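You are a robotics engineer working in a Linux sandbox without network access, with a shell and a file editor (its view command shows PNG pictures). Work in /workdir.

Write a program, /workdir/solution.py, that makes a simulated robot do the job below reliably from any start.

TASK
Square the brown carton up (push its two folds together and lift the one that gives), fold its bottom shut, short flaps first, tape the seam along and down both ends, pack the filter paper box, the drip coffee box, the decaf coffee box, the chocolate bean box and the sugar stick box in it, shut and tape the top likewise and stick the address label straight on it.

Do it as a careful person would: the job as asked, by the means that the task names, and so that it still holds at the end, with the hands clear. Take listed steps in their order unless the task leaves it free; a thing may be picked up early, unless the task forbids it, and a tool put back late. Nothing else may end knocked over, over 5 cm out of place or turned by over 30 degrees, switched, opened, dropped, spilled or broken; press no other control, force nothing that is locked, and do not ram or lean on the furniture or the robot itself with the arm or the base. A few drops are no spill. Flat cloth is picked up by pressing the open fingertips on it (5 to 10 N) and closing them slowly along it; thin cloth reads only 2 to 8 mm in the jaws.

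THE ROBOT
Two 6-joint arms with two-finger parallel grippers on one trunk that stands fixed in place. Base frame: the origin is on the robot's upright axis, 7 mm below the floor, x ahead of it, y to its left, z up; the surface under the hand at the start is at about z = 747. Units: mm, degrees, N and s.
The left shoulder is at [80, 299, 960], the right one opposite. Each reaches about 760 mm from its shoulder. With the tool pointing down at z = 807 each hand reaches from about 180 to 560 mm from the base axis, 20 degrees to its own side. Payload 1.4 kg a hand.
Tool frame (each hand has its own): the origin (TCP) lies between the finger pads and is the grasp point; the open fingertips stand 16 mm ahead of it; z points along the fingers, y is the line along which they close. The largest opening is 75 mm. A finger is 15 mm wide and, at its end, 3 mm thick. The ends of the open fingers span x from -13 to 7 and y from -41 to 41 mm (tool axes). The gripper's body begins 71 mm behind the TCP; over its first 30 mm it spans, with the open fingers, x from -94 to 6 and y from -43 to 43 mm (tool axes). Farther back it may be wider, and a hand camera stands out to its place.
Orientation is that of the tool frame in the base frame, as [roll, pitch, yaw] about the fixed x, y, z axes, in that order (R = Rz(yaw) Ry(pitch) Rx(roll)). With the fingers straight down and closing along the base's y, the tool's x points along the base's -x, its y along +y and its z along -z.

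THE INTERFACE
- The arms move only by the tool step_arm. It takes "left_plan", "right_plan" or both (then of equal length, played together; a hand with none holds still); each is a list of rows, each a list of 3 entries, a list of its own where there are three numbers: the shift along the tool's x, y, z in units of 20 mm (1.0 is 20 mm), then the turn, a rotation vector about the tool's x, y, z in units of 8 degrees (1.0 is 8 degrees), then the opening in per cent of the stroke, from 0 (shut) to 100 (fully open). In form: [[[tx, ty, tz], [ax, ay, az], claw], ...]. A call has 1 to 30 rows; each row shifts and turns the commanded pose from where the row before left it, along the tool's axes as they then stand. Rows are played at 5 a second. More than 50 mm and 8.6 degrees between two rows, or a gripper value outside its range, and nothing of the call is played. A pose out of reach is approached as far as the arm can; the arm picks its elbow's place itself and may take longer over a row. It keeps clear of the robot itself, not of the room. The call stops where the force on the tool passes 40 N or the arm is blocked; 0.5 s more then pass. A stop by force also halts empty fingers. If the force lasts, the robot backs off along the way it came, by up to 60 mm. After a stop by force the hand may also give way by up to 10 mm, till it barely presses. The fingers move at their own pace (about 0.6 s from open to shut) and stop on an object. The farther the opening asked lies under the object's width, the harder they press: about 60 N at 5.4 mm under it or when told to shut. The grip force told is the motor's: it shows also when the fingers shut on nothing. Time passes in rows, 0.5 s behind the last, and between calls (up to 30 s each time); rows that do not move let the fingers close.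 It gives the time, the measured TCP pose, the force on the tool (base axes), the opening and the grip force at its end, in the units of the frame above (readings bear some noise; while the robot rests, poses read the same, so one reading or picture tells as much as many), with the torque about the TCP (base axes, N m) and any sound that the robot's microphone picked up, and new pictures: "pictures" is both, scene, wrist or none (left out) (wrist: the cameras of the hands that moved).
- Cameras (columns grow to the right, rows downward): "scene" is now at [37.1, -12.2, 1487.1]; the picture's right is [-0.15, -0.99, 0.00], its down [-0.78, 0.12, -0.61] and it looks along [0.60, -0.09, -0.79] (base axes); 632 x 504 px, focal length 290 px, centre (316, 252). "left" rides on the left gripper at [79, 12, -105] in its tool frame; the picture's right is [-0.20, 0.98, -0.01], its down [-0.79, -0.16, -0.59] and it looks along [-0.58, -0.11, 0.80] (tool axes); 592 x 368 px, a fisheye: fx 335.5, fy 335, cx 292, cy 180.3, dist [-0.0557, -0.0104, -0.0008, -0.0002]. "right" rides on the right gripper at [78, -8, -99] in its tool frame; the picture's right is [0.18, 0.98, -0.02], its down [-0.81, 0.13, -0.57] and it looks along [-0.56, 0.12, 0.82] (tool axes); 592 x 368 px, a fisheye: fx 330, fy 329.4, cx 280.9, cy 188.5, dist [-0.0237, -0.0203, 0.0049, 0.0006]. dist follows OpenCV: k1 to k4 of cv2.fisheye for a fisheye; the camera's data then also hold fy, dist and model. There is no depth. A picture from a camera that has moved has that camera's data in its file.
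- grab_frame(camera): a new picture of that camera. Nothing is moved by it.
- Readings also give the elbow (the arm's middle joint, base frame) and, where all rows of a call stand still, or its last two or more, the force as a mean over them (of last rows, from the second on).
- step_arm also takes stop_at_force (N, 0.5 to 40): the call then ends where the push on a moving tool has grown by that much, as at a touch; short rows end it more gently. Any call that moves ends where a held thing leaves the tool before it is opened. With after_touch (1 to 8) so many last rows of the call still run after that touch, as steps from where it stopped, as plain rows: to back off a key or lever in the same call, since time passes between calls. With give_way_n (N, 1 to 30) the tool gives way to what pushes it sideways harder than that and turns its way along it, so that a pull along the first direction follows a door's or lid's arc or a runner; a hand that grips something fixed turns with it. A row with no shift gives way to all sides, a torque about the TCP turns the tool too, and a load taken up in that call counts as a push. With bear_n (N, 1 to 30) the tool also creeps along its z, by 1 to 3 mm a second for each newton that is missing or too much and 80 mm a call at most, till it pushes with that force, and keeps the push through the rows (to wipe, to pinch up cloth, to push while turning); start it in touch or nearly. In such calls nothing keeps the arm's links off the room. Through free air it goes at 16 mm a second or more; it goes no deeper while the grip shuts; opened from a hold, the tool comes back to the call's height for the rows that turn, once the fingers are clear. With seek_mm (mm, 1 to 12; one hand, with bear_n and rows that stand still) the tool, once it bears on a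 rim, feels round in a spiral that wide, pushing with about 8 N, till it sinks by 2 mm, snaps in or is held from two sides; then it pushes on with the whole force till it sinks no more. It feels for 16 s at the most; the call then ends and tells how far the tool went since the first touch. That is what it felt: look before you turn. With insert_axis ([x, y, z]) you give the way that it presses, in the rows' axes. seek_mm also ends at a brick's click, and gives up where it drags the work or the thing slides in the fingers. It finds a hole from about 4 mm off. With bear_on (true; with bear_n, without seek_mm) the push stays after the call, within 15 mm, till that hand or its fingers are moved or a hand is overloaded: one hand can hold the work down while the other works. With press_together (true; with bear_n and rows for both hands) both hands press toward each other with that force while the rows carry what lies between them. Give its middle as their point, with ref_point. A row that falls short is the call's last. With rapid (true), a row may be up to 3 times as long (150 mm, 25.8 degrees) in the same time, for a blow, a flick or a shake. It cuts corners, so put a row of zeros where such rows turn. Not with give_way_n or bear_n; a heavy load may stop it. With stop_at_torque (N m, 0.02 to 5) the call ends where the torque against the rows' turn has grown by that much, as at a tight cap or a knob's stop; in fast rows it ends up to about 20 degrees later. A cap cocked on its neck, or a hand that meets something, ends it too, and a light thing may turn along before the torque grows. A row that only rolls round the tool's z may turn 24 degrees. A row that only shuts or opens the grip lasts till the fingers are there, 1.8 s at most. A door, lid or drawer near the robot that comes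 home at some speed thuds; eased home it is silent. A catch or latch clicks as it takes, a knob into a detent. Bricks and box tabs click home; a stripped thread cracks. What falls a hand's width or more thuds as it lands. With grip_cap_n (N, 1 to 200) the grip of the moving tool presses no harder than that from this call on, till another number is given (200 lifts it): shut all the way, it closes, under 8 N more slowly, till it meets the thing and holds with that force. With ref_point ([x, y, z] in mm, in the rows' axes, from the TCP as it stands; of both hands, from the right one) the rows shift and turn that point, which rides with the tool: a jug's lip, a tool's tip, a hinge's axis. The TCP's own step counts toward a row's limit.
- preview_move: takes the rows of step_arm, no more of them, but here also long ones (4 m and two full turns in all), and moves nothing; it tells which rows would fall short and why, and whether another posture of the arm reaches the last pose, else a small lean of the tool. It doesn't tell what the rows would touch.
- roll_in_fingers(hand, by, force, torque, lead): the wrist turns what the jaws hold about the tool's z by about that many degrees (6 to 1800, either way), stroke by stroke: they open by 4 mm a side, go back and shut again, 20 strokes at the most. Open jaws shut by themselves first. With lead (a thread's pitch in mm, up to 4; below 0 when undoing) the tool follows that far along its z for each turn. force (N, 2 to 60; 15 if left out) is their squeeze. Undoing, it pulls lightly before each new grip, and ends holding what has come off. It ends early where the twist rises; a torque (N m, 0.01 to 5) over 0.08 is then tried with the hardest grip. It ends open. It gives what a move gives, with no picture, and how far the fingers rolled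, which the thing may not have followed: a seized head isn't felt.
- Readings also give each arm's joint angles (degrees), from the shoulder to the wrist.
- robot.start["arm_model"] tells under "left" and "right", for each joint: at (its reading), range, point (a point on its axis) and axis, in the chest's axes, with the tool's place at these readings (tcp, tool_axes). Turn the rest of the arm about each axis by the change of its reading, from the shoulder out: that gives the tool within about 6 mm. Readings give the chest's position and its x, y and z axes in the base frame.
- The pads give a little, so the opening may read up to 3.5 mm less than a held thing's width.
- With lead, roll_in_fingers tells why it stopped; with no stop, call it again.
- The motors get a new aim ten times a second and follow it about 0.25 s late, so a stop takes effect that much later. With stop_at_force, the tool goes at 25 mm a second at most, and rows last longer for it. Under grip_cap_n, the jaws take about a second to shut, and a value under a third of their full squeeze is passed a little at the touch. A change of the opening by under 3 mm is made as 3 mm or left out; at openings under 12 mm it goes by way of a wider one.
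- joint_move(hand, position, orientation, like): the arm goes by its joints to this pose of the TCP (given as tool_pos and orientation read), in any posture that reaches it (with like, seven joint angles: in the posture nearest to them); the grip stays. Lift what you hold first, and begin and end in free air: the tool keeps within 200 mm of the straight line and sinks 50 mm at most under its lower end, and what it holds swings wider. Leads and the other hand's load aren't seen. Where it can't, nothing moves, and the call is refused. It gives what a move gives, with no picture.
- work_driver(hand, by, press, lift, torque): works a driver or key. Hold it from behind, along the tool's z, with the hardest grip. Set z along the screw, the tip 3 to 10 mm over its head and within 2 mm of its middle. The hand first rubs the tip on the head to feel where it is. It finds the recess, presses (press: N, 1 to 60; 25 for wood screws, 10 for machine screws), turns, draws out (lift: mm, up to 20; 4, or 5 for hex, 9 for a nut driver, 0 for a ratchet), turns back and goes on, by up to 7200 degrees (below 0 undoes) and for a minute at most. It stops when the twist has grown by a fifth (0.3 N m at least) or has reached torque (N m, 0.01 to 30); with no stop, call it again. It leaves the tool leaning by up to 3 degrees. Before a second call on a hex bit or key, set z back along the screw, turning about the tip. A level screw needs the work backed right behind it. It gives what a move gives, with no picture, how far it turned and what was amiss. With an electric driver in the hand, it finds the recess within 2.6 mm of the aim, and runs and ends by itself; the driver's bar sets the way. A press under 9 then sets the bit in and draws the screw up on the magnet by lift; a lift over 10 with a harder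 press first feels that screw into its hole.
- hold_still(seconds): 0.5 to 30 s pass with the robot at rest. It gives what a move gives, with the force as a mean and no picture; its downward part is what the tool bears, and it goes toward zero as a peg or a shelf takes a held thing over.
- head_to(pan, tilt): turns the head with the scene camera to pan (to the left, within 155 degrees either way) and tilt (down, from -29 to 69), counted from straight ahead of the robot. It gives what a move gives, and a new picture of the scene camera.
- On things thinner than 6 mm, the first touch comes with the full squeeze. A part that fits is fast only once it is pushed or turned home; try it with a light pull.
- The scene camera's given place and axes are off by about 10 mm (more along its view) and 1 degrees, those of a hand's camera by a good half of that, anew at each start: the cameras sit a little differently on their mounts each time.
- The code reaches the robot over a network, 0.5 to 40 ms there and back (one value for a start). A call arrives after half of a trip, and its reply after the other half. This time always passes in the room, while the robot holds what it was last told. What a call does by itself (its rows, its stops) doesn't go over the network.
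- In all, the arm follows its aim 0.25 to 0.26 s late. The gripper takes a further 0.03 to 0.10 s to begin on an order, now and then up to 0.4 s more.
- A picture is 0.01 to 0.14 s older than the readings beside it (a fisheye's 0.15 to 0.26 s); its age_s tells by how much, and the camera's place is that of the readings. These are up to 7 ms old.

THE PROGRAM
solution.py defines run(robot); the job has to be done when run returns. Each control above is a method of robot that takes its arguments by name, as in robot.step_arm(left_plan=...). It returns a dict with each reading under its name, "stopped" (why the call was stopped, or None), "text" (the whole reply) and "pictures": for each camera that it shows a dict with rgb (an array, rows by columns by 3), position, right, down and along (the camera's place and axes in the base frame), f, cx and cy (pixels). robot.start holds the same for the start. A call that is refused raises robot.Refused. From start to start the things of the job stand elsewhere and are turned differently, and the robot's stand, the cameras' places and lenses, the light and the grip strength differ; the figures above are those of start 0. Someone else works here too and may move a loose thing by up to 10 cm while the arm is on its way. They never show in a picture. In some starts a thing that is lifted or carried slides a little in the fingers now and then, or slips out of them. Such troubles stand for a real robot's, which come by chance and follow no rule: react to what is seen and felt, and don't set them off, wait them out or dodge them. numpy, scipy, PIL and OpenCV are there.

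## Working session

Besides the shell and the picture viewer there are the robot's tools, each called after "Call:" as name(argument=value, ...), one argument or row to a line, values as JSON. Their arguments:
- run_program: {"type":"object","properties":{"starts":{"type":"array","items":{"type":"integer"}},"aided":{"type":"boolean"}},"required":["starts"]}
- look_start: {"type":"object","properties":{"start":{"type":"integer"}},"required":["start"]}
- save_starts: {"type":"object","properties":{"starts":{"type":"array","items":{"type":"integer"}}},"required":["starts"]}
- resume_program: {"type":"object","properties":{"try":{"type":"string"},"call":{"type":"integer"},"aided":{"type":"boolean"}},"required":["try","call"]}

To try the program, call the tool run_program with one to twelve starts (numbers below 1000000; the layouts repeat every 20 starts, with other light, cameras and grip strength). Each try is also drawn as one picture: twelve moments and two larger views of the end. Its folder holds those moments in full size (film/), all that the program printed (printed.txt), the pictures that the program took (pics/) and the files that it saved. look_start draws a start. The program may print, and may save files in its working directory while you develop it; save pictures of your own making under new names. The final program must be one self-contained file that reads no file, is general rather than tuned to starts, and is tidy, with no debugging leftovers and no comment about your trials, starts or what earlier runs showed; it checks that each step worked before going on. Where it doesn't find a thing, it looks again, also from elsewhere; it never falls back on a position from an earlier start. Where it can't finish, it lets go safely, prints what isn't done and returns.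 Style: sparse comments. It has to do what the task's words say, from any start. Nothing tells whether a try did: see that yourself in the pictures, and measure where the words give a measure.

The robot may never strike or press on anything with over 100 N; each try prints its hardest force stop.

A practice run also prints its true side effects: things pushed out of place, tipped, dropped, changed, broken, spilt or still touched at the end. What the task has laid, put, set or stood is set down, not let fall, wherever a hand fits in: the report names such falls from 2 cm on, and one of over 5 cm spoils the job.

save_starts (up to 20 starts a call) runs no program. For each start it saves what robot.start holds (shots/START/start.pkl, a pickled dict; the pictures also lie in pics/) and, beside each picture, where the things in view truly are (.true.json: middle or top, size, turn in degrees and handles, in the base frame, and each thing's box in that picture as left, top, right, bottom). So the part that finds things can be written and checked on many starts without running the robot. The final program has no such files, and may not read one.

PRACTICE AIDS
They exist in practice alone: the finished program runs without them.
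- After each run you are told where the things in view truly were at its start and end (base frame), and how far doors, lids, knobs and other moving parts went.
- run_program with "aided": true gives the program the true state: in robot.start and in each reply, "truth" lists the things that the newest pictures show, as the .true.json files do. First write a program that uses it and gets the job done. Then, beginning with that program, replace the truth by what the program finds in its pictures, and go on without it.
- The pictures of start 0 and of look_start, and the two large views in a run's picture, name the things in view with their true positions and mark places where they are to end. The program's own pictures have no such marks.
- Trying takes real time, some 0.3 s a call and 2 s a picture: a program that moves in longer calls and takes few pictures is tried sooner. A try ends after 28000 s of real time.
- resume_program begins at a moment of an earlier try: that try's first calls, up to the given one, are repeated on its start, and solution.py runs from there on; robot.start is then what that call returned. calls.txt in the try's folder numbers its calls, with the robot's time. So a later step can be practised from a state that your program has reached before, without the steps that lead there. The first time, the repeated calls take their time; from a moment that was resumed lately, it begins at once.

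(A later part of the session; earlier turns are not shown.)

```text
truly, parts that move: brown carton back bottom flap turns from 90 (shut) to 0 (open) degrees: 0 at the start, -1.4 to 90.9 on the way, 90 at the end; brown carton back wall turns from 90 (shut) to 0 (open) degrees: 178 at the start, 45 to 178 on the way, 89.1 at the end; brown carton left wall turns from 90 (shut) to 0 (open) degrees: 2 at the start, 2 to 106.7 on the way, 90.9 at the end; brown carton left bottom flap turns from 90 (shut) to 0 (open) degrees: 0 at the start, 0 to 165.7 on the way, 89.9 at the end; brown carton back top flap turns from 90 (shut) to 0 (open) degrees: 0 at the start, -0.2 to 90.3 on the way, 90.3 at the end; brown carton front bottom flap turns from 90 (shut) to 0 (open) degrees: 0 at the start, -4.8 to 90.8 on the way, 90 at the end; brown carton left top flap turns from 90 (shut) to 0 (open) degrees: 0 at the start, 0 to 111.8 on the way, 90 at the end; brown carton front top flap turns from 90 (shut) to 0 (open) degrees: 0 at the start, -0.2 to 90.3 on the way, 90.2 at the end
Trouble: the decaf coffee box is not where it was.
The carton is packed, taped and labelled.

start 838: the program ran to its end; ended at 1596 s after 780 calls; force stops 0; side effects: none; picture: runs/098_start838/film.png
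truly, at the start (base frame, mm): brown carton middle [433.0, 101.0, 736.0], turned -99.0 degrees; filter paper box middle [270.0, 292.0, 748.0], turned -4.0 degrees; brown carton inside top [389.0, 108.0, 813.0], turned -99.0 degrees; drip coffee box middle [602.0, 326.0, 754.0], turned -34.0 degrees; decaf coffee box middle [404.0, 416.0, 754.0], turned -22.0 degrees; chocolate bean box middle [243.0, 151.0, 751.0], turned -4.0 degrees; sugar stick box middle [464.0, 303.0, 749.0], turned 2.0 degrees; address label middle [332.0, -408.0, 809.0], turned -88.0 degrees; brown carton back bottom flap middle [322.0, -33.0, 745.0], turned to 0.0 degrees (shut 90.0, open 0.0); brown carton back wall middle [409.0, -47.0, 745.0], turned to 178.0 degrees (shut 90.0, open 0.0); brown carton left bottom flap middle [355.0, 149.0, 742.0], turned to 0.0 degrees (shut 90.0, open 0.0); brown carton front bottom flap middle [345.0, 115.0, 736.0], turned to 0.0 degrees (shut 90.0, open 0.0); brown carton left wall middle [439.0, 136.0, 742.0], turned to 2.0 degrees (shut 90.0, open 0.0); brown carton back top flap middle [497.0, -61.0, 745.0], turned to 0.0 degrees (shut 90.0, open 0.0); red tape gun middle [346.0, -264.0, 763.0], turned 20.0 degrees; brown carton left top flap middle [523.0, 122.0, 742.0], turned to 0.0 degrees (shut 90.0, open 0.0)
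truly, at the end (base frame, mm): address label middle [462.0, 96.0, 839.0], turned -3.0 degrees; label feeder middle [365.0, -407.0, 772.0], turned -88.0 degrees; roast sample tin middle [331.0, -721.0, 765.0], turned -90.0 degrees; red tape gun middle [356.0, -258.0, 763.0], turned 22.0 degrees; slate coaster middle [295.0, 764.0, 738.0], turned 31.0 degrees; riser knob middle [421.0, -716.0, 743.0], turned -90.0 degrees; roast sample tin middle [332.0, -796.0, 765.0], turned -90.0 degrees; size sign middle [478.0, 722.0, 769.0], turned -44.0 degrees; riser post middle [506.0, -723.0, 796.0], turned -90.0 degrees; riser knob middle [421.0, -769.0, 743.0], turned -90.0 degrees
truly, parts that move: brown carton back bottom flap turns from 90 (shut) to 0 (open) degrees: 0 at the start, 0 to 90.6 on the way, 90.1 at the end; brown carton back wall turns from 90 (shut) to 0 (open) degrees: 178 at the start, 49.6 to 178 on the way, 89.1 at the end; brown carton left bottom flap turns from 90 (shut) to 0 (open) degrees: 0 at the start, 0 to 166.1 on the way, 90 at the end; brown carton front bottom flap turns from 90 (shut) to 0 (open) degrees: 0 at the start, -3.7 to 90.6 on the way, 90.1 at the end; brown carton left wall turns from 90 (shut) to 0 (open) degrees: 2 at the start, 2 to 103 on the way, 90.9 at the end; brown carton back top flap turns from 90 (shut) to 0 (open) degrees: 0 at the start, 0 to 90.3 on the way, 90.3 at the end; brown carton left top flap turns from 90 (shut) to 0 (open) degrees: 0 at the start, 0 to 110.3 on the way, 90 at the end; brown carton front top flap turns from 90 (shut) to 0 (open) degrees: 0 at the start, -0.1 to 90.3 on the way, 90.2 at the end
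Trouble: the sugar stick box is not where it was.
The carton is packed, taped and labelled.

start 839: the program ran to its end; ended at 1651 s after 803 calls; force stops 0; side effects: none; picture: runs/098_start839/film.png
truly, at the start (base frame, mm): brown carton middle [453.0, 51.0, 737.0], turned -79.0 degrees; filter paper box middle [604.0, 338.0, 750.0], turned 106.0 degrees; brown carton inside top [409.0, 42.0, 814.0], turned -79.0 degrees; drip coffee box middle [490.0, 414.0, 756.0], turned -164.0 degrees; decaf coffee box middle [624.0, 152.0, 756.0], turned 144.0 degrees; chocolate bean box middle [452.0, 256.0, 753.0], turned 63.0 degrees; sugar stick box middle [346.0, 280.0, 751.0], turned 2.0 degrees; address label middle [488.0, -471.0, 811.0], turned -81.0 degrees; brown carton back bottom flap middle [394.0, -113.0, 746.0], turned to 0.0 degrees (shut 90.0, open 0.0); brown carton front bottom flap middle [366.0, 34.0, 737.0], turned to 0.0 degrees (shut 90.0, open 0.0); brown carton back wall middle [481.0, -96.0, 746.0], turned to 178.0 degrees (shut 90.0, open 0.0); brown carton left bottom flap middle [363.0, 69.0, 744.0], turned to 0.0 degrees (shut 90.0, open 0.0); brown carton left wall middle [447.0, 85.0, 744.0], turned to 2.0 degrees (shut 90.0, open 0.0); brown carton back top flap middle [569.0, -80.0, 746.0], turned to 0.0 degrees (shut 90.0, open 0.0); red tape gun middle [504.0, -285.0, 765.0], turned 36.0 degrees; brown carton front top flap middle [541.0, 67.0, 737.0], turned to 0.0 degrees (shut 90.0, open 0.0)
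truly, at the end (base frame, mm): address label middle [460.0, 102.0, 840.0], turned -2.0 degrees; slate coaster middle [328.0, 694.0, 740.0], turned 24.0 degrees; label feeder middle [520.0, -465.0, 773.0], turned -81.0 degrees; brown carton left top flap middle [490.0, 181.0, 835.0], turned to 90.0 degrees (shut 90.0, open 0.0); red tape gun middle [502.0, -283.0, 765.0], turned 38.0 degrees
truly, parts that move: brown carton back bottom flap turns from 90 (shut) to 0 (open) degrees: 0 at the start, -1.5 to 90.6 on the way, 90 at the end; brown carton front bottom flap turns from 90 (shut) to 0 (open) degrees: 0 at the start, -4.8 to 90.6 on the way, 90 at the end; brown carton back wall turns from 90 (shut) to 0 (open) degrees: 178 at the start, 45 to 178 on the way, 88.9 at the end; brown carton left bottom flap turns from 90 (shut) to 0 (open) degrees: 0 at the start, 0 to 164 on the way, 89.7 at the end; brown carton left wall turns from 90 (shut) to 0 (open) degrees: 2 at the start, 2 to 135 on the way, 91.1 at the end; brown carton back top flap turns from 90 (shut) to 0 (open) degrees: 0 at the start, 0 to 90.3 on the way, 90.3 at the end; brown carton front top flap turns from 90 (shut) to 0 (open) degrees: 0 at the start, -0.5 to 90.3 on the way, 90.2 at the end; brown carton left top flap turns from 90 (shut) to 0 (open) degrees: 0 at the start, 0 to 111.9 on the way, 90 at the end
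Trouble: stopped in row 5 (left hand): the held thing left the tool; the commanded pose is now the measured one.
The carton is packed, taped and labelled.

start 840: the program ran to its end; ended at 2022 s after 1014 calls; force stops 0; side effects: none; picture: runs/098_start840/film.png
truly, at the start (base frame, mm): brown carton middle [436.0, 54.0, 744.0], turned -94.0 degrees; filter paper box middle [618.0, 102.0, 757.0], turned 123.0 degrees; brown carton inside top [392.0, 57.0, 821.0], turned -94.0 degrees; drip coffee box middle [556.0, 225.0, 763.0], turned -10.0 degrees; decaf coffee box middle [620.0, 367.0, 763.0], turned 90.0 degrees; chocolate bean box middle [439.0, 298.0, 760.0], turned 178.0 degrees; sugar stick box middle [323.0, 360.0, 758.0], turned 8.0 degrees; address label middle [374.0, -428.0, 818.0], turned -94.0 degrees; brown carton back bottom flap middle [338.0, -90.0, 753.0], turned to 0.0 degrees (shut 90.0, open 0.0); brown carton front bottom flap middle [348.0, 60.0, 744.0], turned to 0.0 degrees (shut 90.0, open 0.0); slate coaster middle [440.0, 673.0, 747.0], turned 35.0 degrees; brown carton back wall middle [427.0, -95.0, 753.0], turned to 178.0 degrees (shut 90.0, open 0.0); brown carton left bottom flap middle [354.0, 95.0, 751.0], turned to 0.0 degrees (shut 90.0, open 0.0); brown carton left wall middle [439.0, 89.0, 751.0], turned to 2.0 degrees (shut 90.0, open 0.0); brown carton back top flap middle [516.0, -101.0, 753.0], turned to 0.0 degrees (shut 90.0, open 0.0); brown carton front top flap middle [525.0, 49.0, 744.0], turned to 0.0 degrees (shut 90.0, open 0.0)
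truly, at the end (base frame, mm): address label middle [461.0, 100.0, 847.0], turned -3.0 degrees; label feeder middle [407.0, -430.0, 780.0], turned -94.0 degrees; slate coaster middle [440.0, 673.0, 747.0], turned 35.0 degrees; roast sample tin middle [350.0, -766.0, 774.0], turned -94.0 degrees; red tape gun middle [472.0, -280.0, 772.0], turned 10.0 degrees; brown carton left top flap middle [493.0, 180.0, 842.0], turned to 89.9 degrees (shut 90.0, open 0.0); riser knob middle [440.0, -768.0, 752.0], turned -94.0 degrees; roast sample tin middle [346.0, -841.0, 774.0], turned -94.0 degrees
truly, parts that move: brown carton back bottom flap turns from 90 (shut) to 0 (open) degrees: 0 at the start, -1.4 to 90.8 on the way, 90.1 at the end; brown carton front bottom flap turns from 90 (shut) to 0 (open) degrees: 0 at the start, -3.9 to 90.7 on the way, 90.1 at the end; brown carton back wall turns from 90 (shut) to 0 (open) degrees: 178 at the start, 45 to 178 on the way, 88.8 at the end; brown carton left bottom flap turns from 90 (shut) to 0 (open) degrees: 0 at the start, 0 to 165.7 on the way, 90 at the end; brown carton left wall turns from 90 (shut) to 0 (open) degrees: 2 at the start, 2 to 135 on the way, 91.2 at the end; brown carton back top flap turns from 90 (shut) to 0 (open) degrees: 0 at the start, 0 to 90.3 on the way, 90.3 at the end; brown carton front top flap turns from 90 (shut) to 0 (open) degrees: 0 at the start, -0.6 to 90.3 on the way, 90.2 at the end; brown carton left top flap turns from 90 (shut) to 0 (open) degrees: 0 at the start, 0 to 111.6 on the way, 89.9 at the end
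Trouble: stopped in row 23 (left hand): the held thing left the tool; the commanded pose is now the measured one.
Trouble: the tape gun is not where it was.
Trouble: the tape does not take on the carton.
The carton is packed, taped and labelled.

start 841: the program ran to its end; ended at 217 s after 22 calls; force stops 0; side effects: none; picture: runs/098_start841/film.png
truly, at the start (base frame, mm): brown carton middle [323.0, -178.0, 750.0], turned -129.0 degrees; filter paper box middle [433.0, -3.0, 762.0], turned 66.0 degrees; brown carton inside top [289.0, -150.0, 827.0], turned -129.0 degrees; drip coffee box middle [482.0, 164.0, 768.0], turned -180.0 degrees; decaf coffee box middle [478.0, -110.0, 768.0], turned 122.0 degrees; chocolate bean box middle [565.0, 51.0, 765.0], turned -3.0 degrees; sugar stick box middle [362.0, 65.0, 763.0], turned -70.0 degrees; brown carton back wall middle [228.0, -294.0, 759.0], turned to 178.0 degrees (shut 90.0, open 0.0); brown carton back top flap middle [297.0, -350.0, 759.0], turned to 0.0 degrees (shut 90.0, open 0.0); brown carton back bottom flap middle [160.0, -238.0, 759.0], turned to 0.0 degrees (shut 90.0, open 0.0); brown carton front top flap middle [392.0, -234.0, 750.0], turned to 0.0 degrees (shut 90.0, open 0.0); red tape gun middle [140.0, -469.0, 777.0], turned -41.0 degrees; brown carton left wall middle [346.0, -151.0, 757.0], turned to 2.0 degrees (shut 90.0, open 0.0); brown carton front bottom flap middle [255.0, -122.0, 750.0], turned to 0.0 degrees (shut 90.0, open 0.0); brown carton left top flap middle [411.0, -205.0, 757.0], turned to 0.0 degrees (shut 90.0, open 0.0); brown carton left bottom flap middle [280.0, -97.0, 757.0], turned to 0.0 degrees (shut 90.0, open 0.0)
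truly, at the end (base frame, mm): brown carton middle [323.0, -178.0, 750.0], turned -129.0 degrees; filter paper box middle [433.0, -3.0, 762.0], turned 66.0 degrees; brown carton inside top [289.0, -150.0, 827.0], turned -129.0 degrees; drip coffee box middle [482.0, 164.0, 768.0], turned -180.0 degrees; decaf coffee box middle [478.0, -110.0, 768.0], turned 122.0 degrees; chocolate bean box middle [565.0, 51.0, 765.0], turned -3.0 degrees; sugar stick box middle [362.0, 65.0, 763.0], turned -70.0 degrees; brown carton back wall middle [228.0, -294.0, 759.0], turned to 178.0 degrees (shut 90.0, open 0.0); brown carton back top flap middle [297.0, -350.0, 759.0], turned to 0.0 degrees (shut 90.0, open 0.0); brown carton back bottom flap middle [160.0, -238.0, 759.0], turned to 0.0 degrees (shut 90.0, open 0.0); brown carton front top flap middle [392.0, -234.0, 750.0], turned to 0.0 degrees (shut 90.0, open 0.0); red tape gun middle [140.0, -469.0, 777.0], turned -41.0 degrees; brown carton left wall middle [346.0, -151.0, 757.0], turned to 2.0 degrees (shut 90.0, open 0.0); brown carton front bottom flap middle [255.0, -122.0, 750.0], turned to 0.0 degrees (shut 90.0, open 0.0); brown carton left top flap middle [411.0, -205.0, 757.0], turned to 0.0 degrees (shut 90.0, open 0.0); brown carton left bottom flap middle [280.0, -97.0, 757.0], turned to 0.0 degrees (shut 90.0, open 0.0)
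truly, parts that move: brown carton back wall turns from 90 (shut) to 0 (open) degrees: 178 at the start, 178 to 178 on the way, 178 at the end; brown carton back top flap turns from 90 (shut) to 0 (open) degrees: 0 at the start, 0 to 0 on the way, 0 at the end; brown carton back bottom flap turns from 90 (shut) to 0 (open) degrees: 0 at the start, 0 to 0 on the way, 0 at the end; brown carton front top flap turns from 90 (shut) to 0 (open) degrees: 0 at the start, 0 to 0 on the way, 0 at the end; brown carton left wall turns from 90 (shut) to 0 (open) degrees: 2 at the start, 2 to 2 on the way, 2 at the end; brown carton front bottom flap turns from 90 (shut) to 0 (open) degrees: 0 at the start, 0 to 0 on the way, 0 at the end; brown carton left top flap turns from 90 (shut) to 0 (open) degrees: 0 at the start, 0 to 0 on the way, 0 at the end; brown carton left bottom flap turns from 90 (shut) to 0 (open) degrees: 0 at the start, 0 to 0 on the way, 0 at the end
Trouble: an arm fell short of its goal.
Trouble: an arm fell short of its goal.
Trouble: an arm fell short of its goal.
Trouble: an arm fell short of its goal.
Trouble: an arm fell short of its goal.
Trouble: an arm fell short of its goal.
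Trouble: an arm fell short of its goal.
Trouble: an arm fell short of its goal.
Trouble: an arm fell short of its goal.
Trouble: an arm fell short of its goal.
Trouble: an arm fell short of its goal.
Not done: look the table over, make room, square the carton, turn its bottom up, fold the bottom, tape the bottom, turn it top up, pack the boxes, fold the top, tape the top, stick the label on.

start 842: the program ran to its end; ended at 1569 s after 772 calls; force stops 0; side effects: none; picture: runs/098_start842/film.png
truly, at the start (base frame, mm): filter paper box middle [576.0, 374.0, 751.0], turned -96.0 degrees; brown carton inside top [429.0, 66.0, 815.0], turned -86.0 degrees; drip coffee box middle [399.0, 393.0, 757.0], turned 10.0 degrees; decaf coffee box middle [638.0, 207.0, 757.0], turned 67.0 degrees; chocolate bean box middle [309.0, 209.0, 754.0], turned 112.0 degrees; sugar stick box middle [455.0, 256.0, 752.0], turned 112.0 degrees; address label middle [471.0, -418.0, 812.0], turned -86.0 degrees; brown carton back bottom flap middle [394.0, -87.0, 748.0], turned to 0.0 degrees (shut 90.0, open 0.0); brown carton back wall middle [483.0, -81.0, 748.0], turned to 178.0 degrees (shut 90.0, open 0.0); brown carton front bottom flap middle [385.0, 63.0, 739.0], turned to 0.0 degrees (shut 90.0, open 0.0); brown carton left bottom flap middle [387.0, 98.0, 745.0], turned to 0.0 degrees (shut 90.0, open 0.0); brown carton left wall middle [471.0, 103.0, 745.0], turned to 2.0 degrees (shut 90.0, open 0.0); brown carton back top flap middle [571.0, -76.0, 748.0], turned to 0.0 degrees (shut 90.0, open 0.0); red tape gun middle [533.0, -271.0, 766.0], turned -4.0 degrees; brown carton front top flap middle [562.0, 74.0, 739.0], turned to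 0.0 degrees (shut 90.0, open 0.0); brown carton left top flap middle [556.0, 109.0, 745.0], turned to 0.0 degrees (shut 90.0, open 0.0)
truly, at the end (base frame, mm): address label middle [463.0, 101.0, 842.0], turned -2.0 degrees; label feeder middle [504.0, -416.0, 774.0], turned -86.0 degrees; slate coaster middle [391.0, 739.0, 741.0], turned -12.0 degrees; brown carton left top flap middle [492.0, 180.0, 836.0], turned to 89.9 degrees (shut 90.0, open 0.0); roast sample tin middle [489.0, -756.0, 768.0], turned -86.0 degrees
truly, parts that move: brown carton back bottom flap turns from 90 (shut) to 0 (open) degrees: 0 at the start, -1.8 to 90.6 on the way, 90 at the end; brown carton back wall turns from 90 (shut) to 0 (open) degrees: 178 at the start, 45 to 178 on the way, 89 at the end; brown carton front bottom flap turns from 90 (shut) to 0 (open) degrees: 0 at the start, -4.4 to 90.6 on the way, 90 at the end; brown carton left bottom flap turns from 90 (shut) to 0 (open) degrees: 0 at the start, 0 to 163.7 on the way, 89.9 at the end; brown carton left wall turns from 90 (shut) to 0 (open) degrees: 2 at the start, 2 to 135 on the way, 91 at the end; brown carton back top flap turns from 90 (shut) to 0 (open) degrees: 0 at the start, 0 to 90.3 on the way, 90.3 at the end; brown carton front top flap turns from 90 (shut) to 0 (open) degrees: 0 at the start, -0.2 to 90.3 on the way, 90.2 at the end; brown carton left top flap turns from 90 (shut) to 0 (open) degrees: 0 at the start, 0 to 110.8 on the way, 89.9 at the end
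Trouble: the filter paper box is not where it was.
The carton is packed, taped and labelled.

start 843: the program ran to its end; ended at 1598 s after 781 calls; force stops 0; side effects: none; picture: runs/098_start843/film.png
truly, at the start (base frame, mm): filter paper box middle [716.0, 393.0, 751.0], turned -115.0 degrees; brown carton inside top [426.0, 255.0, 815.0], turned -113.0 degrees; drip coffee box middle [608.0, 492.0, 757.0], turned 43.0 degrees; decaf coffee box middle [312.0, 315.0, 757.0], turned -84.0 degrees; chocolate bean box middle [344.0, 473.0, 754.0], turned 62.0 degrees; sugar stick box middle [660.0, 116.0, 752.0], turned 47.0 degrees; address label middle [539.0, -366.0, 812.0], turned -76.0 degrees; brown carton left bottom flap middle [403.0, 303.0, 745.0], turned to 0.0 degrees (shut 90.0, open 0.0); brown carton front bottom flap middle [386.0, 272.0, 739.0], turned to 0.0 degrees (shut 90.0, open 0.0); brown carton right bottom flap middle [316.0, 101.0, 741.0], turned to -0.0 degrees (shut 90.0, open 0.0); brown carton left wall middle [481.0, 269.0, 745.0], turned to 2.0 degrees (shut 90.0, open 0.0); brown carton right wall middle [394.0, 67.0, 741.0], turned to 2.0 degrees (shut 90.0, open 0.0); brown carton back bottom flap middle [326.0, 135.0, 748.0], turned to 0.0 degrees (shut 90.0, open 0.0); brown carton back wall middle [408.0, 99.0, 748.0], turned to 178.0 degrees (shut 90.0, open 0.0); brown carton back top flap middle [490.0, 64.0, 748.0], turned to 0.0 degrees (shut 90.0, open 0.0); brown carton left top flap middle [559.0, 236.0, 745.0], turned to 0.0 degrees (shut 90.0, open 0.0)
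truly, at the end (base frame, mm): address label middle [461.0, 100.0, 842.0], turned -2.0 degrees; roast sample tin middle [475.0, -684.0, 768.0], turned -87.0 degrees; label feeder middle [571.0, -358.0, 774.0], turned -76.0 degrees; roast sample tin middle [479.0, -759.0, 768.0], turned -87.0 degrees
truly, parts that move: brown carton left bottom flap turns from 90 (shut) to 0 (open) degrees: 0 at the start, 0 to 166 on the way, 89.9 at the end; brown carton front bottom flap turns from 90 (shut) to 0 (open) degrees: 0 at the start, -4.7 to 90.6 on the way, 90.1 at the end; brown carton right bottom flap turns from 90 (shut) to 0 (open) degrees: -0 at the start, -0 to 168.9 on the way, 89.7 at the end; brown carton left wall turns from 90 (shut) to 0 (open) degrees: 2 at the start, 2 to 135 on the way, 91.2 at the end; brown carton right wall turns from 90 (shut) to 0 (open) degrees: 2 at the start, 2 to 135 on the way, 91.2 at the end; brown carton back bottom flap turns from 90 (shut) to 0 (open) degrees: 0 at the start, -1.4 to 90.6 on the way, 90.1 at the end; brown carton back wall turns from 90 (shut) to 0 (open) degrees: 178 at the start, 45 to 178 on the way, 88.8 at the end; brown carton back top flap turns from 90 (shut) to 0 (open) degrees: 0 at the start, -0.1 to 90.3 on the way, 90.2 at the end
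Trouble: the chocolate bean box is not where it was.
Trouble: the sugar stick box is not where it was.
The carton is packed, taped and labelled.

start 844: the program ran to its end; ended at 1628 s after 812 calls; force stops 0; side effects: none; picture: runs/098_start844/film.png
truly, at the start (base frame, mm): brown carton middle [342.0, 140.0, 746.0], turned -76.0 degrees; filter paper box middle [582.0, 485.0, 758.0], turned -145.0 degrees; brown carton inside top [298.0, 130.0, 823.0], turned -76.0 degrees; drip coffee box middle [590.0, 333.0, 764.0], turned 47.0 degrees; decaf coffee box middle [332.0, 370.0, 764.0], turned 13.0 degrees; chocolate bean box middle [457.0, 396.0, 761.0], turned -18.0 degrees; sugar stick box middle [462.0, 328.0, 759.0], turned 176.0 degrees; address label middle [307.0, -377.0, 820.0], turned -80.0 degrees; brown carton back bottom flap middle [291.0, -27.0, 755.0], turned to 0.0 degrees (shut 90.0, open 0.0); brown carton back wall middle [378.0, -5.0, 755.0], turned to 178.0 degrees (shut 90.0, open 0.0); brown carton front bottom flap middle [255.0, 119.0, 746.0], turned to 0.0 degrees (shut 90.0, open 0.0); brown carton left bottom flap middle [251.0, 154.0, 753.0], turned to 0.0 degrees (shut 90.0, open 0.0); brown carton left wall middle [333.0, 174.0, 753.0], turned to 2.0 degrees (shut 90.0, open 0.0); brown carton back top flap middle [464.0, 16.0, 755.0], turned to 0.0 degrees (shut 90.0, open 0.0); brown carton front top flap middle [428.0, 162.0, 746.0], turned to 0.0 degrees (shut 90.0, open 0.0); brown carton left top flap middle [416.0, 195.0, 753.0], turned to 0.0 degrees (shut 90.0, open 0.0)
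truly, at the end (base frame, mm): address label middle [458.0, 98.0, 849.0], turned -3.0 degrees; label feeder middle [339.0, -372.0, 782.0], turned -80.0 degrees; roast sample tin middle [418.0, -685.0, 775.0], turned -89.0 degrees; roast sample tin middle [419.0, -760.0, 775.0], turned -89.0 degrees; slate coaster middle [412.0, 759.0, 748.0], turned -38.0 degrees; riser knob middle [507.0, -679.0, 753.0], turned -89.0 degrees; brown carton left top flap middle [489.0, 177.0, 844.0], turned to 89.9 degrees (shut 90.0, open 0.0)
truly, parts that move: brown carton back bottom flap turns from 90 (shut) to 0 (open) degrees: 0 at the start, -1.5 to 90.6 on the way, 90.1 at the end; brown carton back wall turns from 90 (shut) to 0 (open) degrees: 178 at the start, 45 to 178 on the way, 89 at the end; brown carton front bottom flap turns from 90 (shut) to 0 (open) degrees: 0 at the start, -4.2 to 90.6 on the way, 90.1 at the end; brown carton left bottom flap turns from 90 (shut) to 0 (open) degrees: 0 at the start, 0 to 165.8 on the way, 89.9 at the end; brown carton left wall turns from 90 (shut) to 0 (open) degrees: 2 at the start, 2 to 135 on the way, 91 at the end; brown carton back top flap turns from 90 (shut) to 0 (open) degrees: 0 at the start, 0 to 90.3 on the way, 90.2 at the end; brown carton front top flap turns from 90 (shut) to 0 (open) degrees: 0 at the start, -0.3 to 90.3 on the way, 90.2 at the end; brown carton left top flap turns from 90 (shut) to 0 (open) degrees: 0 at the start, 0 to 110.3 on the way, 89.9 at the end
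Trouble: stopped in row 5 (right hand): the held thing left the tool; the commanded pose is now the measured one.
Trouble: the decaf coffee box is not where it was.
The carton is packed, taped and labelled.

start 845: the program ran to its end; ended at 2098 s after 986 calls; force stops 0; side effects: none; picture: runs/098_start845/film.png
truly, at the start (base frame, mm): brown carton middle [448.0, -3.0, 749.0], turned -103.0 degrees; filter paper box middle [717.0, 216.0, 761.0], turned 69.0 degrees; brown carton inside top [405.0, 7.0, 826.0], turned -103.0 degrees; drip coffee box middle [381.0, 185.0, 767.0], turned -86.0 degrees; decaf coffee box middle [511.0, 231.0, 767.0], turned 34.0 degrees; chocolate bean box middle [672.0, 30.0, 764.0], turned 59.0 degrees; sugar stick box middle [629.0, -82.0, 762.0], turned 164.0 degrees; address label middle [453.0, -534.0, 822.0], turned -120.0 degrees; label feeder middle [481.0, -551.0, 785.0], turned -120.0 degrees; red tape gun middle [486.0, -361.0, 776.0], turned -12.0 degrees; brown carton right bottom flap middle [325.0, -165.0, 751.0], turned to -0.0 degrees (shut 90.0, open 0.0); brown carton right wall middle [407.0, -184.0, 751.0], turned to 2.0 degrees (shut 90.0, open 0.0); slate coaster middle [509.0, 678.0, 751.0], turned -33.0 degrees; brown carton back bottom flap middle [329.0, -130.0, 758.0], turned to 0.0 degrees (shut 90.0, open 0.0); brown carton back wall middle [415.0, -149.0, 758.0], turned to 178.0 degrees (shut 90.0, open 0.0); roast sample tin middle [328.0, -820.0, 778.0], turned -97.0 degrees
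truly, at the end (base frame, mm): brown carton middle [536.0, 123.0, 799.0], turned -93.0 degrees; filter paper box middle [620.0, 248.0, 775.0], turned 43.0 degrees; drip coffee box middle [514.0, 449.0, 767.0], turned 176.0 degrees; decaf coffee box middle [405.0, 454.0, 767.0], turned -5.0 degrees; chocolate bean box middle [309.0, 98.0, 764.0], turned -102.0 degrees; sugar stick box middle [606.0, 374.0, 762.0], turned 131.0 degrees; address label middle [453.0, -534.0, 822.0], turned -120.0 degrees; label feeder middle [481.0, -551.0, 785.0], turned -120.0 degrees; brown carton left top flap middle [465.0, 242.0, 884.0], turned to 0.0 degrees (shut 90.0, open 0.0); brown carton left wall middle [465.0, 242.0, 799.0], turned to 92.4 degrees (shut 90.0, open 0.0); brown carton back top flap middle [384.0, 137.0, 888.0], turned to 1.2 degrees (shut 90.0, open 0.0); red tape gun middle [494.0, -361.0, 776.0], turned -12.0 degrees; roast sample tin middle [328.0, -820.0, 778.0], turned -97.0 degrees; brown carton back wall middle [383.0, 137.0, 799.0], turned to 87.6 degrees (shut 90.0, open 0.0); brown carton left bottom flap middle [462.0, 204.0, 756.0], turned to 94.6 degrees (shut 90.0, open 0.0)
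truly, parts that move: brown carton right bottom flap turns from 90 (shut) to 0 (open) degrees: -0 at the start, -0 to 168.4 on the way, 98.4 at the end; brown carton right wall turns from 90 (shut) to 0 (open) degrees: 2 at the start, 2 to 135 on the way, 92.4 at the end; brown carton back bottom flap turns from 90 (shut) to 0 (open) degrees: 0 at the start, -1.9 to 90.6 on the way, 90.4 at the end; brown carton back wall turns from 90 (shut) to 0 (open) degrees: 178 at the start, 45 to 178 on the way, 87.6 at the end; brown carton left bottom flap turns from 90 (shut) to 0 (open) degrees: 0 at the start, 0 to 163.5 on the way, 94.6 at the end; brown carton front bottom flap turns from 90 (shut) to 0 (open) degrees: 0 at the start, -5 to 90.6 on the way, 90.5 at the end; brown carton left wall turns from 90 (shut) to 0 (open) degrees: 2 at the start, 2 to 110.9 on the way, 92.4 at the end; brown carton left top flap turns from 90 (shut) to 0 (open) degrees: 0 at the start, 0 to 0 on the way, 0 at the end
Trouble: the drip coffee box is not where it was.
Trouble: stopped in row 7 (left hand): the held thing left the tool; the commanded pose is now the measured one.
Trouble: the left hand cannot reach [ 480. -251.  991.].
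Trouble: stopped in row 23 (right hand): the held thing left the tool; the commanded pose is now the measured one.
Trouble: the tape gun's roller has lost its way on the carton.
Trouble: the filter paper box does not lie so that it can be packed.
Trouble: the filter paper box does not lie so that it can be packed.
Trouble: the filter paper box does not lie so that it can be packed.
Trouble: the filter paper box does not lie so that it can be packed.
Trouble: the filter paper box does not lie so that it can be packed.
Trouble: the filter paper box does not lie so that it can be packed.
Trouble: the filter paper box does not lie so that it can be packed.
Not done: pack the boxes, fold the top, tape the top, stick the label on.
```

View /workdir/runs/098_start845/film.png

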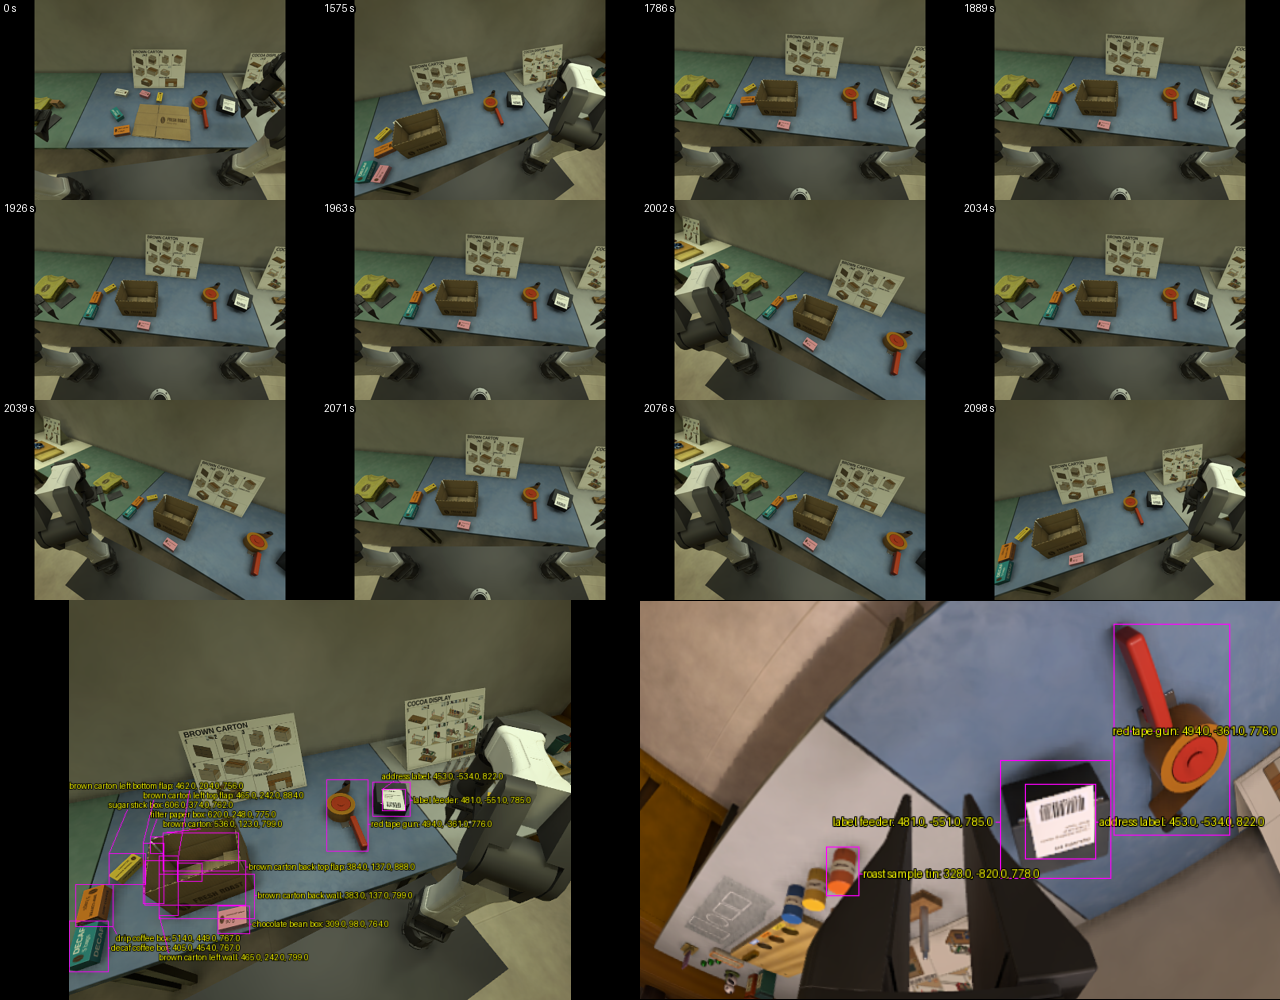

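```bash
cd /workdir; cat src/tape.py
```

```text
GUN_GRIPS = {"right": pose((-47, -18, 0), ry(-15) @ DOWN), "left": pose((-74, -18, 0), ry(-7))}
STEADY = 14.0
MEETING = pose((335, -12, 1190), rz(1) @ ry(14) @ rx(81))


def hold_gun(cell, hand, grip, name="gun"):
    cell.gun_grip = grip
    cell.hold(hand, name, moved(inv(grip), GUN_BALLS), GUN_WEIGHT, apply(inv(grip), GUN_MIDDLE))


def grip_gun(cell, hand, grip):
    cell.settle(hand)
    cell.grip(hand, 0, grip_cap_n=200)
    cell.dry_width = 22 + 7 * abs(grip[2, 1])
    if abs(cell.opening(hand) - 22 - 7 * abs(grip[2, 1])) > 5:
        note('opening', cell.opening(hand))
        cell.grip(hand, np.clip(cell.opening(hand) + 15, 50, STROKE))
        cell.back_off(hand)
        raise Trouble("the %s hand missed the tape gun's handle" % hand)


def drawn_back(T, by):
    return raised(T, by) if T[2, 2] < -0.8 else T @ pose((0, 0, -by))


def about_handle(angle):
    return pose((0, -18, 0), rx(angle)) @ pose((0, 18, 0))


def gun_ease(cell, hand, G, grip, cant=0):
    """A hand that leans to the side by cant tips the gun so far as it shuts on the handle."""
    balls, solids, T = hand_balls(45), cell.solids("gun", "table"), G @ about_handle(cant) @ grip
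    plate = Solids([Block(G @ pose((0, -5, -28)), (96, 58, 3))]).room(moved(T, np.vstack([hand_balls(55), hand_balls(22)])))
    near = min(plate - 3, Solids(cell.blocks["table"]).room(moved(T, balls)), Solids(gun_blocks(G)[1:]).room(moved(T, balls)) + 7)
    return min(15, ease(hand, T, balls, solids), ease(hand, drawn_back(T, 70), balls, solids), 10 + 3 * near) - abs(cant) / 5


def pick_gun(cell, hand, G, grip, cant, name="gun"):
    cell.travel(hand, drawn_back(G @ about_handle(cant) @ grip, 70), 45 + 10 * abs(grip[2, 1]), dwell=1)
    view = cell.look(hand)
    found = find_handle_in(cell, view, G) if cell.gun_out else find_gun_in(cell, view, G)
    there = alike(G, found, 35 if cell.gun_out else 12)
    confirm(cell, "tape gun", G, there)
    note('  gun hover', found is not None and (inv(G) @ found)[:3, 3].round())
    T = cell.taken_at = within_reach(hand, [A @ about_handle(cant) @ grip for A in (found if there else G, G)])
    cell.move({hand: [within_reach(hand, [drawn_back(T, 45), cell.aim(hand)]), T]}, speed=60)
    grip_gun(cell, hand, grip)
    hold_gun(cell, hand, grip, name)
    cell.gun_out = True
    del cell.blocks["gun"]
    cell.go(hand, best_of([raised(T, z) for z in (100, 70, 40)], lambda A: solve_arm(hand, A)[1], 1), speed=60)


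def shift_gun(cell, G):
    """Takes a fallen gun by the upper side of its handle, and lays it flat where a hand can take it in its usual way."""
    upper, others, plans = max((rx(a) for a in range(0, 360, 90)), key=lambda R: G[2, :3] @ R[:, 2]), cell.solids("gun", "table"), []
    outline = np.vstack([b.balls(70) for b in gun_blocks(np.eye(4))])
    low, high = (-110, -65, -1, -32, -35, 260, -450, -200), (-52, 65, 1, 32, 35, 640, 500, 200)

    def grip(v):
        return pose((v[0], -18, 0), upper @ ry(v[1]) @ rz(180 * (v[2] > 0)) @ DOWN)

    def laid(v, flat):
        L = spot(cell, *v[5:]) @ flat @ about_handle(v[4])
        return raised(L, cell.table - moved(L, outline)[:, 2].min())

    for hand, (taker, flat) in itertools.product(HANDS, zip(("right", "left"), GUN_RESTS)):
        def taking(v):
            return gun_ease(cell, hand, G, grip(v), v[3]) + (v[0] + 52) / 8

        def score(v):
            L, later = laid(v, flat), gun_ease(cell, taker, spot(cell, *v[5:]) @ flat, GUN_GRIPS[taker])
            room = min(others.room(moved(L, outline)) - 20, cell.inland(L[:3, 3]) - 70, 10 - abs(v[4]) / 8)
            return min(room, taking(v), *(gun_ease(cell, hand, raised(L, z), grip(v)) for z in (0, 50))) + (later + taking(v)) / 20

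        value, first = search(taking, low[:4], high[:4], 14, 100)
        if value > -5 and upper[:, 2] @ flat[2, :3] > -0.5:
            cant = 20 * np.cross(upper[:, 2], flat[2, :3])[0]
            places = itertools.product((340, 420, 500, 580), range(-350, 400, 100), range(-180, 180, 30))
            value, v = search(score, low, high, 11, 100, [(*first, cant, *place) for place in places])
            note('  gun plan', hand, taker, round(value), v.round())
            plans.append((value, hand, laid(v, flat), v))
    value, hand, L, v = max(plans, key=lambda plan: plan[0], default=[-99] * 4)
    if value < -12:
        raise Trouble("the tape gun lies where no hand can take it")
    pick_gun(cell, hand, G, grip(v), v[3], "fallen gun")
    set_gun_down(cell, hand, L, 50, 62)


def take_gun(cell):
    """Gets the gun into one of the hands, in that hand's usual way."""
    for _ in range(4):
        cell.rest()
        G = see_gun(cell)
        value, hand, cant = max((gun_ease(cell, h, G, GUN_GRIPS[h], a), h, a) for h in HANDS for a in (0, -10, 10, -20, 20))
        note('  gun', G[:3, 3].round(), round(heading(G)), G[2, :3].round(1), hand, round(value), cant)
        if value > -8:
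            return pick_gun(cell, hand, G, GUN_GRIPS[hand], cant)
        shift_gun(cell, G)
    raise Trouble("the tape gun does not come to lie well")


def pass_gun(cell, giver, taker):
    cell.travel(giver, MEETING @ cell.gun_grip, speed=120)
    cell.settle(giver)
    cell.travel(taker, MEETING @ GUN_GRIPS[taker] @ pose((0, 0, -75)), 45)
    G = see_held_gun(cell, giver)
    apart = side(taker) * (inv(G) @ cell.at(giver) - GUN_GRIPS[taker])[0, 3]
    grip = pose((side(taker) * min(0, apart - 23), 0, 0)) @ GUN_GRIPS[taker]
    cell.go(taker, G @ grip @ pose((0, 0, -45)), speed=100)
    cell.go(taker, G @ grip, speed=40)
    grip_gun(cell, taker, grip)
    cell.hold(giver)
    hold_gun(cell, taker, grip)
    cell.move({h: cell.aim(h) for h in HANDS}, dwell=1)
    cell.grip(giver, 45)
    cell.go(giver, pose(-70 * side(giver) * G[:3, 2]) @ cell.aim(giver), speed=60)
    hold_gun(cell, taker, inv(see_held_gun(cell, taker)) @ cell.at(taker))
    cell.rest(giver)


def set_gun_down(cell, hand, G, height, width):
    T = G @ cell.gun_grip
    cell.travel(hand, raised(T, height), speed=120)
    cell.go(hand, raised(T, 12), speed=60)
    cell.settle(hand)
    cell.move({hand: [T, Goal(T, push=-5 * UP, at=cell.arms[hand].load[1])]}, speed=30, dwell=2)
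    cell.hold(hand)
    cell.go(hand, T)
    cell.grip(hand, width)
    cell.blocks["gun"] = gun_blocks(G)
    cell.go(hand, drawn_back(T, 70), speed=80)


def return_gun(cell):
    homes = [cell.gun_home @ pose((x, 0, 0)) for x in (0, 10, 20, 30)]
    set_gun_down(cell, "right", best_of(homes, lambda G: ease("right", G @ cell.gun_grip, PALM, Solids(TRUNK)), 12), 90, 45)
    cell.gun_out = False


class Roller:
    """Leads the tape gun's roller over the carton; s runs along the seam from its middle, z up from the lid."""

    def __init__(self, cell, grip):
        self.cell, self.grip, self.seam = cell, grip, cell.carton.rim @ pose((0, 0, 0), rz(-90))
        self.nose = apply(inv(grip), ROLLER)
        self.drag, self.found, self.twist = np.zeros((3, 3))
        self.lag = self.aside = self.skew = 0.0

    def point(self, s, z, lean):
        """The wrist sags under the gun without reading so, which draws a low roller toward the robot."""
        return vec(s, self.aside + 7 * math.cos(math.radians(lean)), z)

    def tool(self, s, z, lean):
        R = rotv(self.twist) @ rz(np.interp(lean, (40, 60), (0, self.skew))) @ ry(lean) @ axes((0, 1, 0), x=-UP)
        return self.seam @ pose(self.point(s, z, lean), R) @ pose(-ROLLER) @ self.grip

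    def goal(self, s, z, lean, push):
        return Goal(self.tool(s, z, lean), push=self.seam[:3, :3] @ push, at=self.nose)

    def lead(self, s, z, lean, press=(0, 0, 0), within=4):
        """Presses as asked, wherever the board proves to be; the other ways it adds pull till the roller is there."""
        free, T = np.equal(press, 0), self.tool(s, z, lean)
        self.drag[self.drag * press < 0], self.found[free] = 0, 0
        J = jacobian("left", solve_arm("left", T)[0])
        J = self.seam[:3, :3].T @ (J[:3] + np.cross(J[3:].T, T[:3, :3] @ self.nose / 1000).T)
        give, ways = np.linalg.eigh((1000 * J / np.degrees(STIFFNESS) @ J.T)[np.ix_(free, free)])
        for _ in range(6):
            aim = self.point(s, z, lean) + self.found
            self.drag[~free], self.drag[free] = np.clip(self.drag[~free], -2, 2), ways @ np.clip(self.drag[free] @ ways, -4, 4)
            self.cell.move({"left": self.goal(aim[0], aim[2], lean, press + self.drag)}, speed=40, dwell=1)
            error = aim - apply(inv(self.seam) @ self.cell.at("left"), self.nose)
            note('>', round(s), round(z), *-error.round().astype(int), 'd', *self.drag.round(1), 'f', round(self.found.sum()), 'p', round(np.sum(press), 1), 'r', self.cell.heard.count('rip'))
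            self.found[~free] -= error[~free]
            if np.abs(self.found).max() > 24:
                break
            if np.abs(error[free]).max() >= within:
                self.drag[free] += ways @ np.clip(0.8 * error[free] @ ways / (give + 1.5), -1.2, 1.2)
            elif np.abs(error[~free]).sum() < 3:
                return
        if np.abs(error).max() > within + 8 or np.abs(self.found).max() > 24:
            raise Trouble("the tape gun's roller has lost its way on the carton")

    def lay(self, stops, press, back=3, first=0, last=3):
        """Rolls along these stops till the tape is heard to run, with no snap on the stretches from first to last.

        Half way down a wall the strip from the carton's other end may begin, and a snap there is no fault."""
        heard, stops, press = self.cell.heard, np.array(stops, float), vec(*press)
        way = unit(stops[1, :2] - stops[0, :2])
        for share, aside, twist in ((1, 0, 0), (1.2, 6, -2.5), (1.4, -12, 2.5), (1.5, 6, -2.5)):
            if aside:
                self.aside, self.twist = self.aside + aside, twist * vec(way[0], 0, way[1])
                stops[0, :2] -= back * way
                self.lead(*(stops[0, :2] - 6 * unit(press)[::2]), stops[0, 2], within=7)
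            marks = [len(heard)]
            for stop in stops:
                self.lead(*stop, share * press, 6 if abs(stop[0]) > 80 else 10)
                marks.append(len(heard))
            if heard[marks[0]:].count("rip") >= 2 and "snap" not in heard[marks[first]:marks[last]]:
                self.twist = np.zeros(3)
                return
            first = max(first, 1)
        raise Trouble("the tape does not take on the carton")


def steadying_hold(cell, roller):
    """The gun's lean and skew at the last wall, and where the right fingertips can bear on the lid across the left arm."""
    end, balls, options = LONG / 2 + ROLLER_RADIUS, np.vstack([hand_balls(22), moved(inv(roller.grip), GUN_BALLS)]), []

    def stance(lean, skew):
        roller.skew = skew
        goals = [roller.goal(end + ds, z, lean, (f, 0, 0)) for ds, z, f in ((-21, 14, 0), (5, 14, 0), (0, -14, -5), (3, -52, -5))]
        return min(ease("left", g.T, balls, cell.solids("carton", "gun")) for g in goals), skew, goals

    for lean in range(60, 86, 5):
        value, skew, goals = best_of((stance(lean, skew) for skew in (0, -2, -4, -6)), lambda found: found[0], 15)
        if value > 8:
            real = [arm_balls("left", solve_arm("left", g.T)[0], balls[24:], whole=True) for g in goals]
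            told = [cell.told_balls("left", g) for g in goals]
            options.append(((lean, skew), 3 * value, Solids([], np.vstack(real)), Solids([], np.vstack(told))))
    if not options:
        raise Trouble("the left arm cannot tape the carton where it stands")
    rim, fist = cell.carton.rim, hand_balls(0)
    lid = Solids([Block(raised(rim, -50), (WIDE, LONG, 100))])

    def plan(v):
        return options[min(int(v[0]), len(options) - 1)], rim @ tip((v[1], v[2], 0), slant(*v[3:]))

    def score(v):
        (_, value, real, told), T = plan(v)
        q, margin = solve_arm("right", T)
        if margin < 0:
            return margin - 100
        return min(value, 10 * margin, 10 * lid.room(moved(T, fist[16:])),
                   real.room(arm_balls("right", q, fist, whole=True)) + 15,
                   *(told.room(cell.told_balls("right", Goal(T, push=-f * UP))) for f in (0, STEADY)))

    seeds = [(i + 0.5, -28, -28, 45, tilt, 15) for i in range(len(options)) for tilt in (25, 32, 40)]
    value, v = search(score, (0, -60, -80, -40, 0, -180), (len(options), 60, 90, 140, 70, 180), 50, 1200, seeds)
    note('steady', round(value), '%d%d' % plan(v)[0][0], v)
    if value < 28:
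        raise Trouble("the arms cannot tape the carton where it stands")
    return (*plan(v)[0][0], plan(v)[1])


def hold_lid(cell, y, z, width, force=0):
    return Goal(cell.carton.rim @ tip((1 + force / 2.5, y, z), rz(-11) @ ry(-2) @ axes(rx(50) @ -UP, x=(0, -1, 0))), width, -force * UP)


def start_tape(cell, roller):
    """Lays the tape up the first wall and onto the lid, while the right hand holds the flaps shut."""
    end, top = LONG / 2 + ROLLER_RADIUS, ROLLER_RADIUS
    cell.travel("left", roller.tool(-end - 35, -52, 5), speed=120)
    cell.travel("right", hold_lid(cell, -40, 70, 70).T, 70)
    confirm_carton(cell)
    cell.move({"right": [hold_lid(cell, -40, *a) for a in ((40, 70), (25, 62, 8), (15, 55, 11), (3, 48, 18))]},
              speed=30, dwell=3)
    show(cell, 'held')
    shut = gap(cell.at("right"), cell.aim("right"))[0] < 24
    cell.carton.flaps[cell.carton.turns // 2] = (90, 90) if shut else (60, 25)
    set_carton(cell, cell.carton)
    try:
        if not shut:
            raise Trouble("the long flaps do not go down under the hand")
        for attempt in range(3):
            if attempt:
                roller.lead(-70, top + 12, 16, within=14)
                roller.lead(-end - 10, top + 10, 10, within=8)
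            roller.lead(-end - 8, -52, 5)
            roller.lay([(-end, z, 5) for z in (-52, -33, -12)], (4.5, 0, 0), first=2)
            roller.lag = 0.6 * roller.found[0]
            cell.heard.clear()
            roller.lead(-end - 2, -5, 8, within=10)
            roller.lead(-end - 1, top + 8, 12, within=6)
            roller.lead(roller.lag - 88, top + 8, 16, within=14)
            roller.lay([(s, top, 16) for s in (roller.lag - 98, -72, -50)], -7.5 * UP)
            if cell.heard[0] != "snap":
                break
    except Trouble:
        z = apply(inv(roller.seam) @ cell.aim("left"), roller.nose)[2]
        cell.move({"left": [cell.aim("left"), roller.tool(-end - 30, z + 20, 10), roller.tool(-end - 100, z + 60, 10)]}, speed=60)
        raise
    finally:
        cell.move({"right": [hold_lid(cell, y, z, 48) for y, z in ((-40, 3), (-50, 15), (-110, 45))]}, speed=50)
    cell.rest("right")


def run_tape(cell):
    roller, end, top = Roller(cell, cell.gun_grip), LONG / 2 + ROLLER_RADIUS, ROLLER_RADIUS
    lean, roller.skew, steady = steadying_hold(cell, roller)
    start_tape(cell, roller)
    roller.lay([(s, top, angle) for s, angle in ((-45, 20), (-15, 26), (20, 32))], -7.5 * UP, 15)
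    roller.lay([(s, top, 36) for s in (35, 70, 101 + roller.lag)], -7.5 * UP, 15)
    roller.lead(97, top + 8, 40, within=10)
    roller.lead(102, top + 8, lean, within=8)
    cell.travel("right", raised(steady, 20), 0, speed=120)
    cell.move({"right": [steady, Goal(steady, push=-STEADY * UP)]}, speed=30, dwell=2)
    below = -15 - roller.lag / 2
    try:
        roller.lead(end + 7, top + 4, lean, within=6)
        roller.lead(end + 7, below, lean, within=4)
        roller.lay([(end, z, lean) for z in (below - 1, -37, -56)], (-4.5, 0, 0), 0, last=2)
        note(len(cell.heard)); show(cell, 'wall')
        roller.lead(end + 6, -48, lean, within=8)
    except Trouble:
        cell.go("left", roller.tool(end + 10, top + 4, lean), speed=40)
        raise
    finally:
        cell.move({"right": [steady, raised(steady, 20)]}, speed=50)
        cell.rest("right")
    cell.move({"left": [roller.tool(end + 30, -40, 45), roller.tool(end + 60, -35, 10), roller.tool(end + 110, 0, 10)]},
              speed=60)


def seam_is_taped(cell):
    """Tape is much deeper in colour than the board beside it."""
    rim, view = see_carton(cell).rim, cell.look()
    lines = apply(rim, np.array([[(x, y, 0) for y in range(-96, 97, 6)] for x in (0, -50, 50)]))
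    depth = view.sample(lines, np.abs(chroma(view)[0] - view.white[0]))
    return np.mean(depth[0] > 1.7 * np.median(depth[1:])) > 0.95
```

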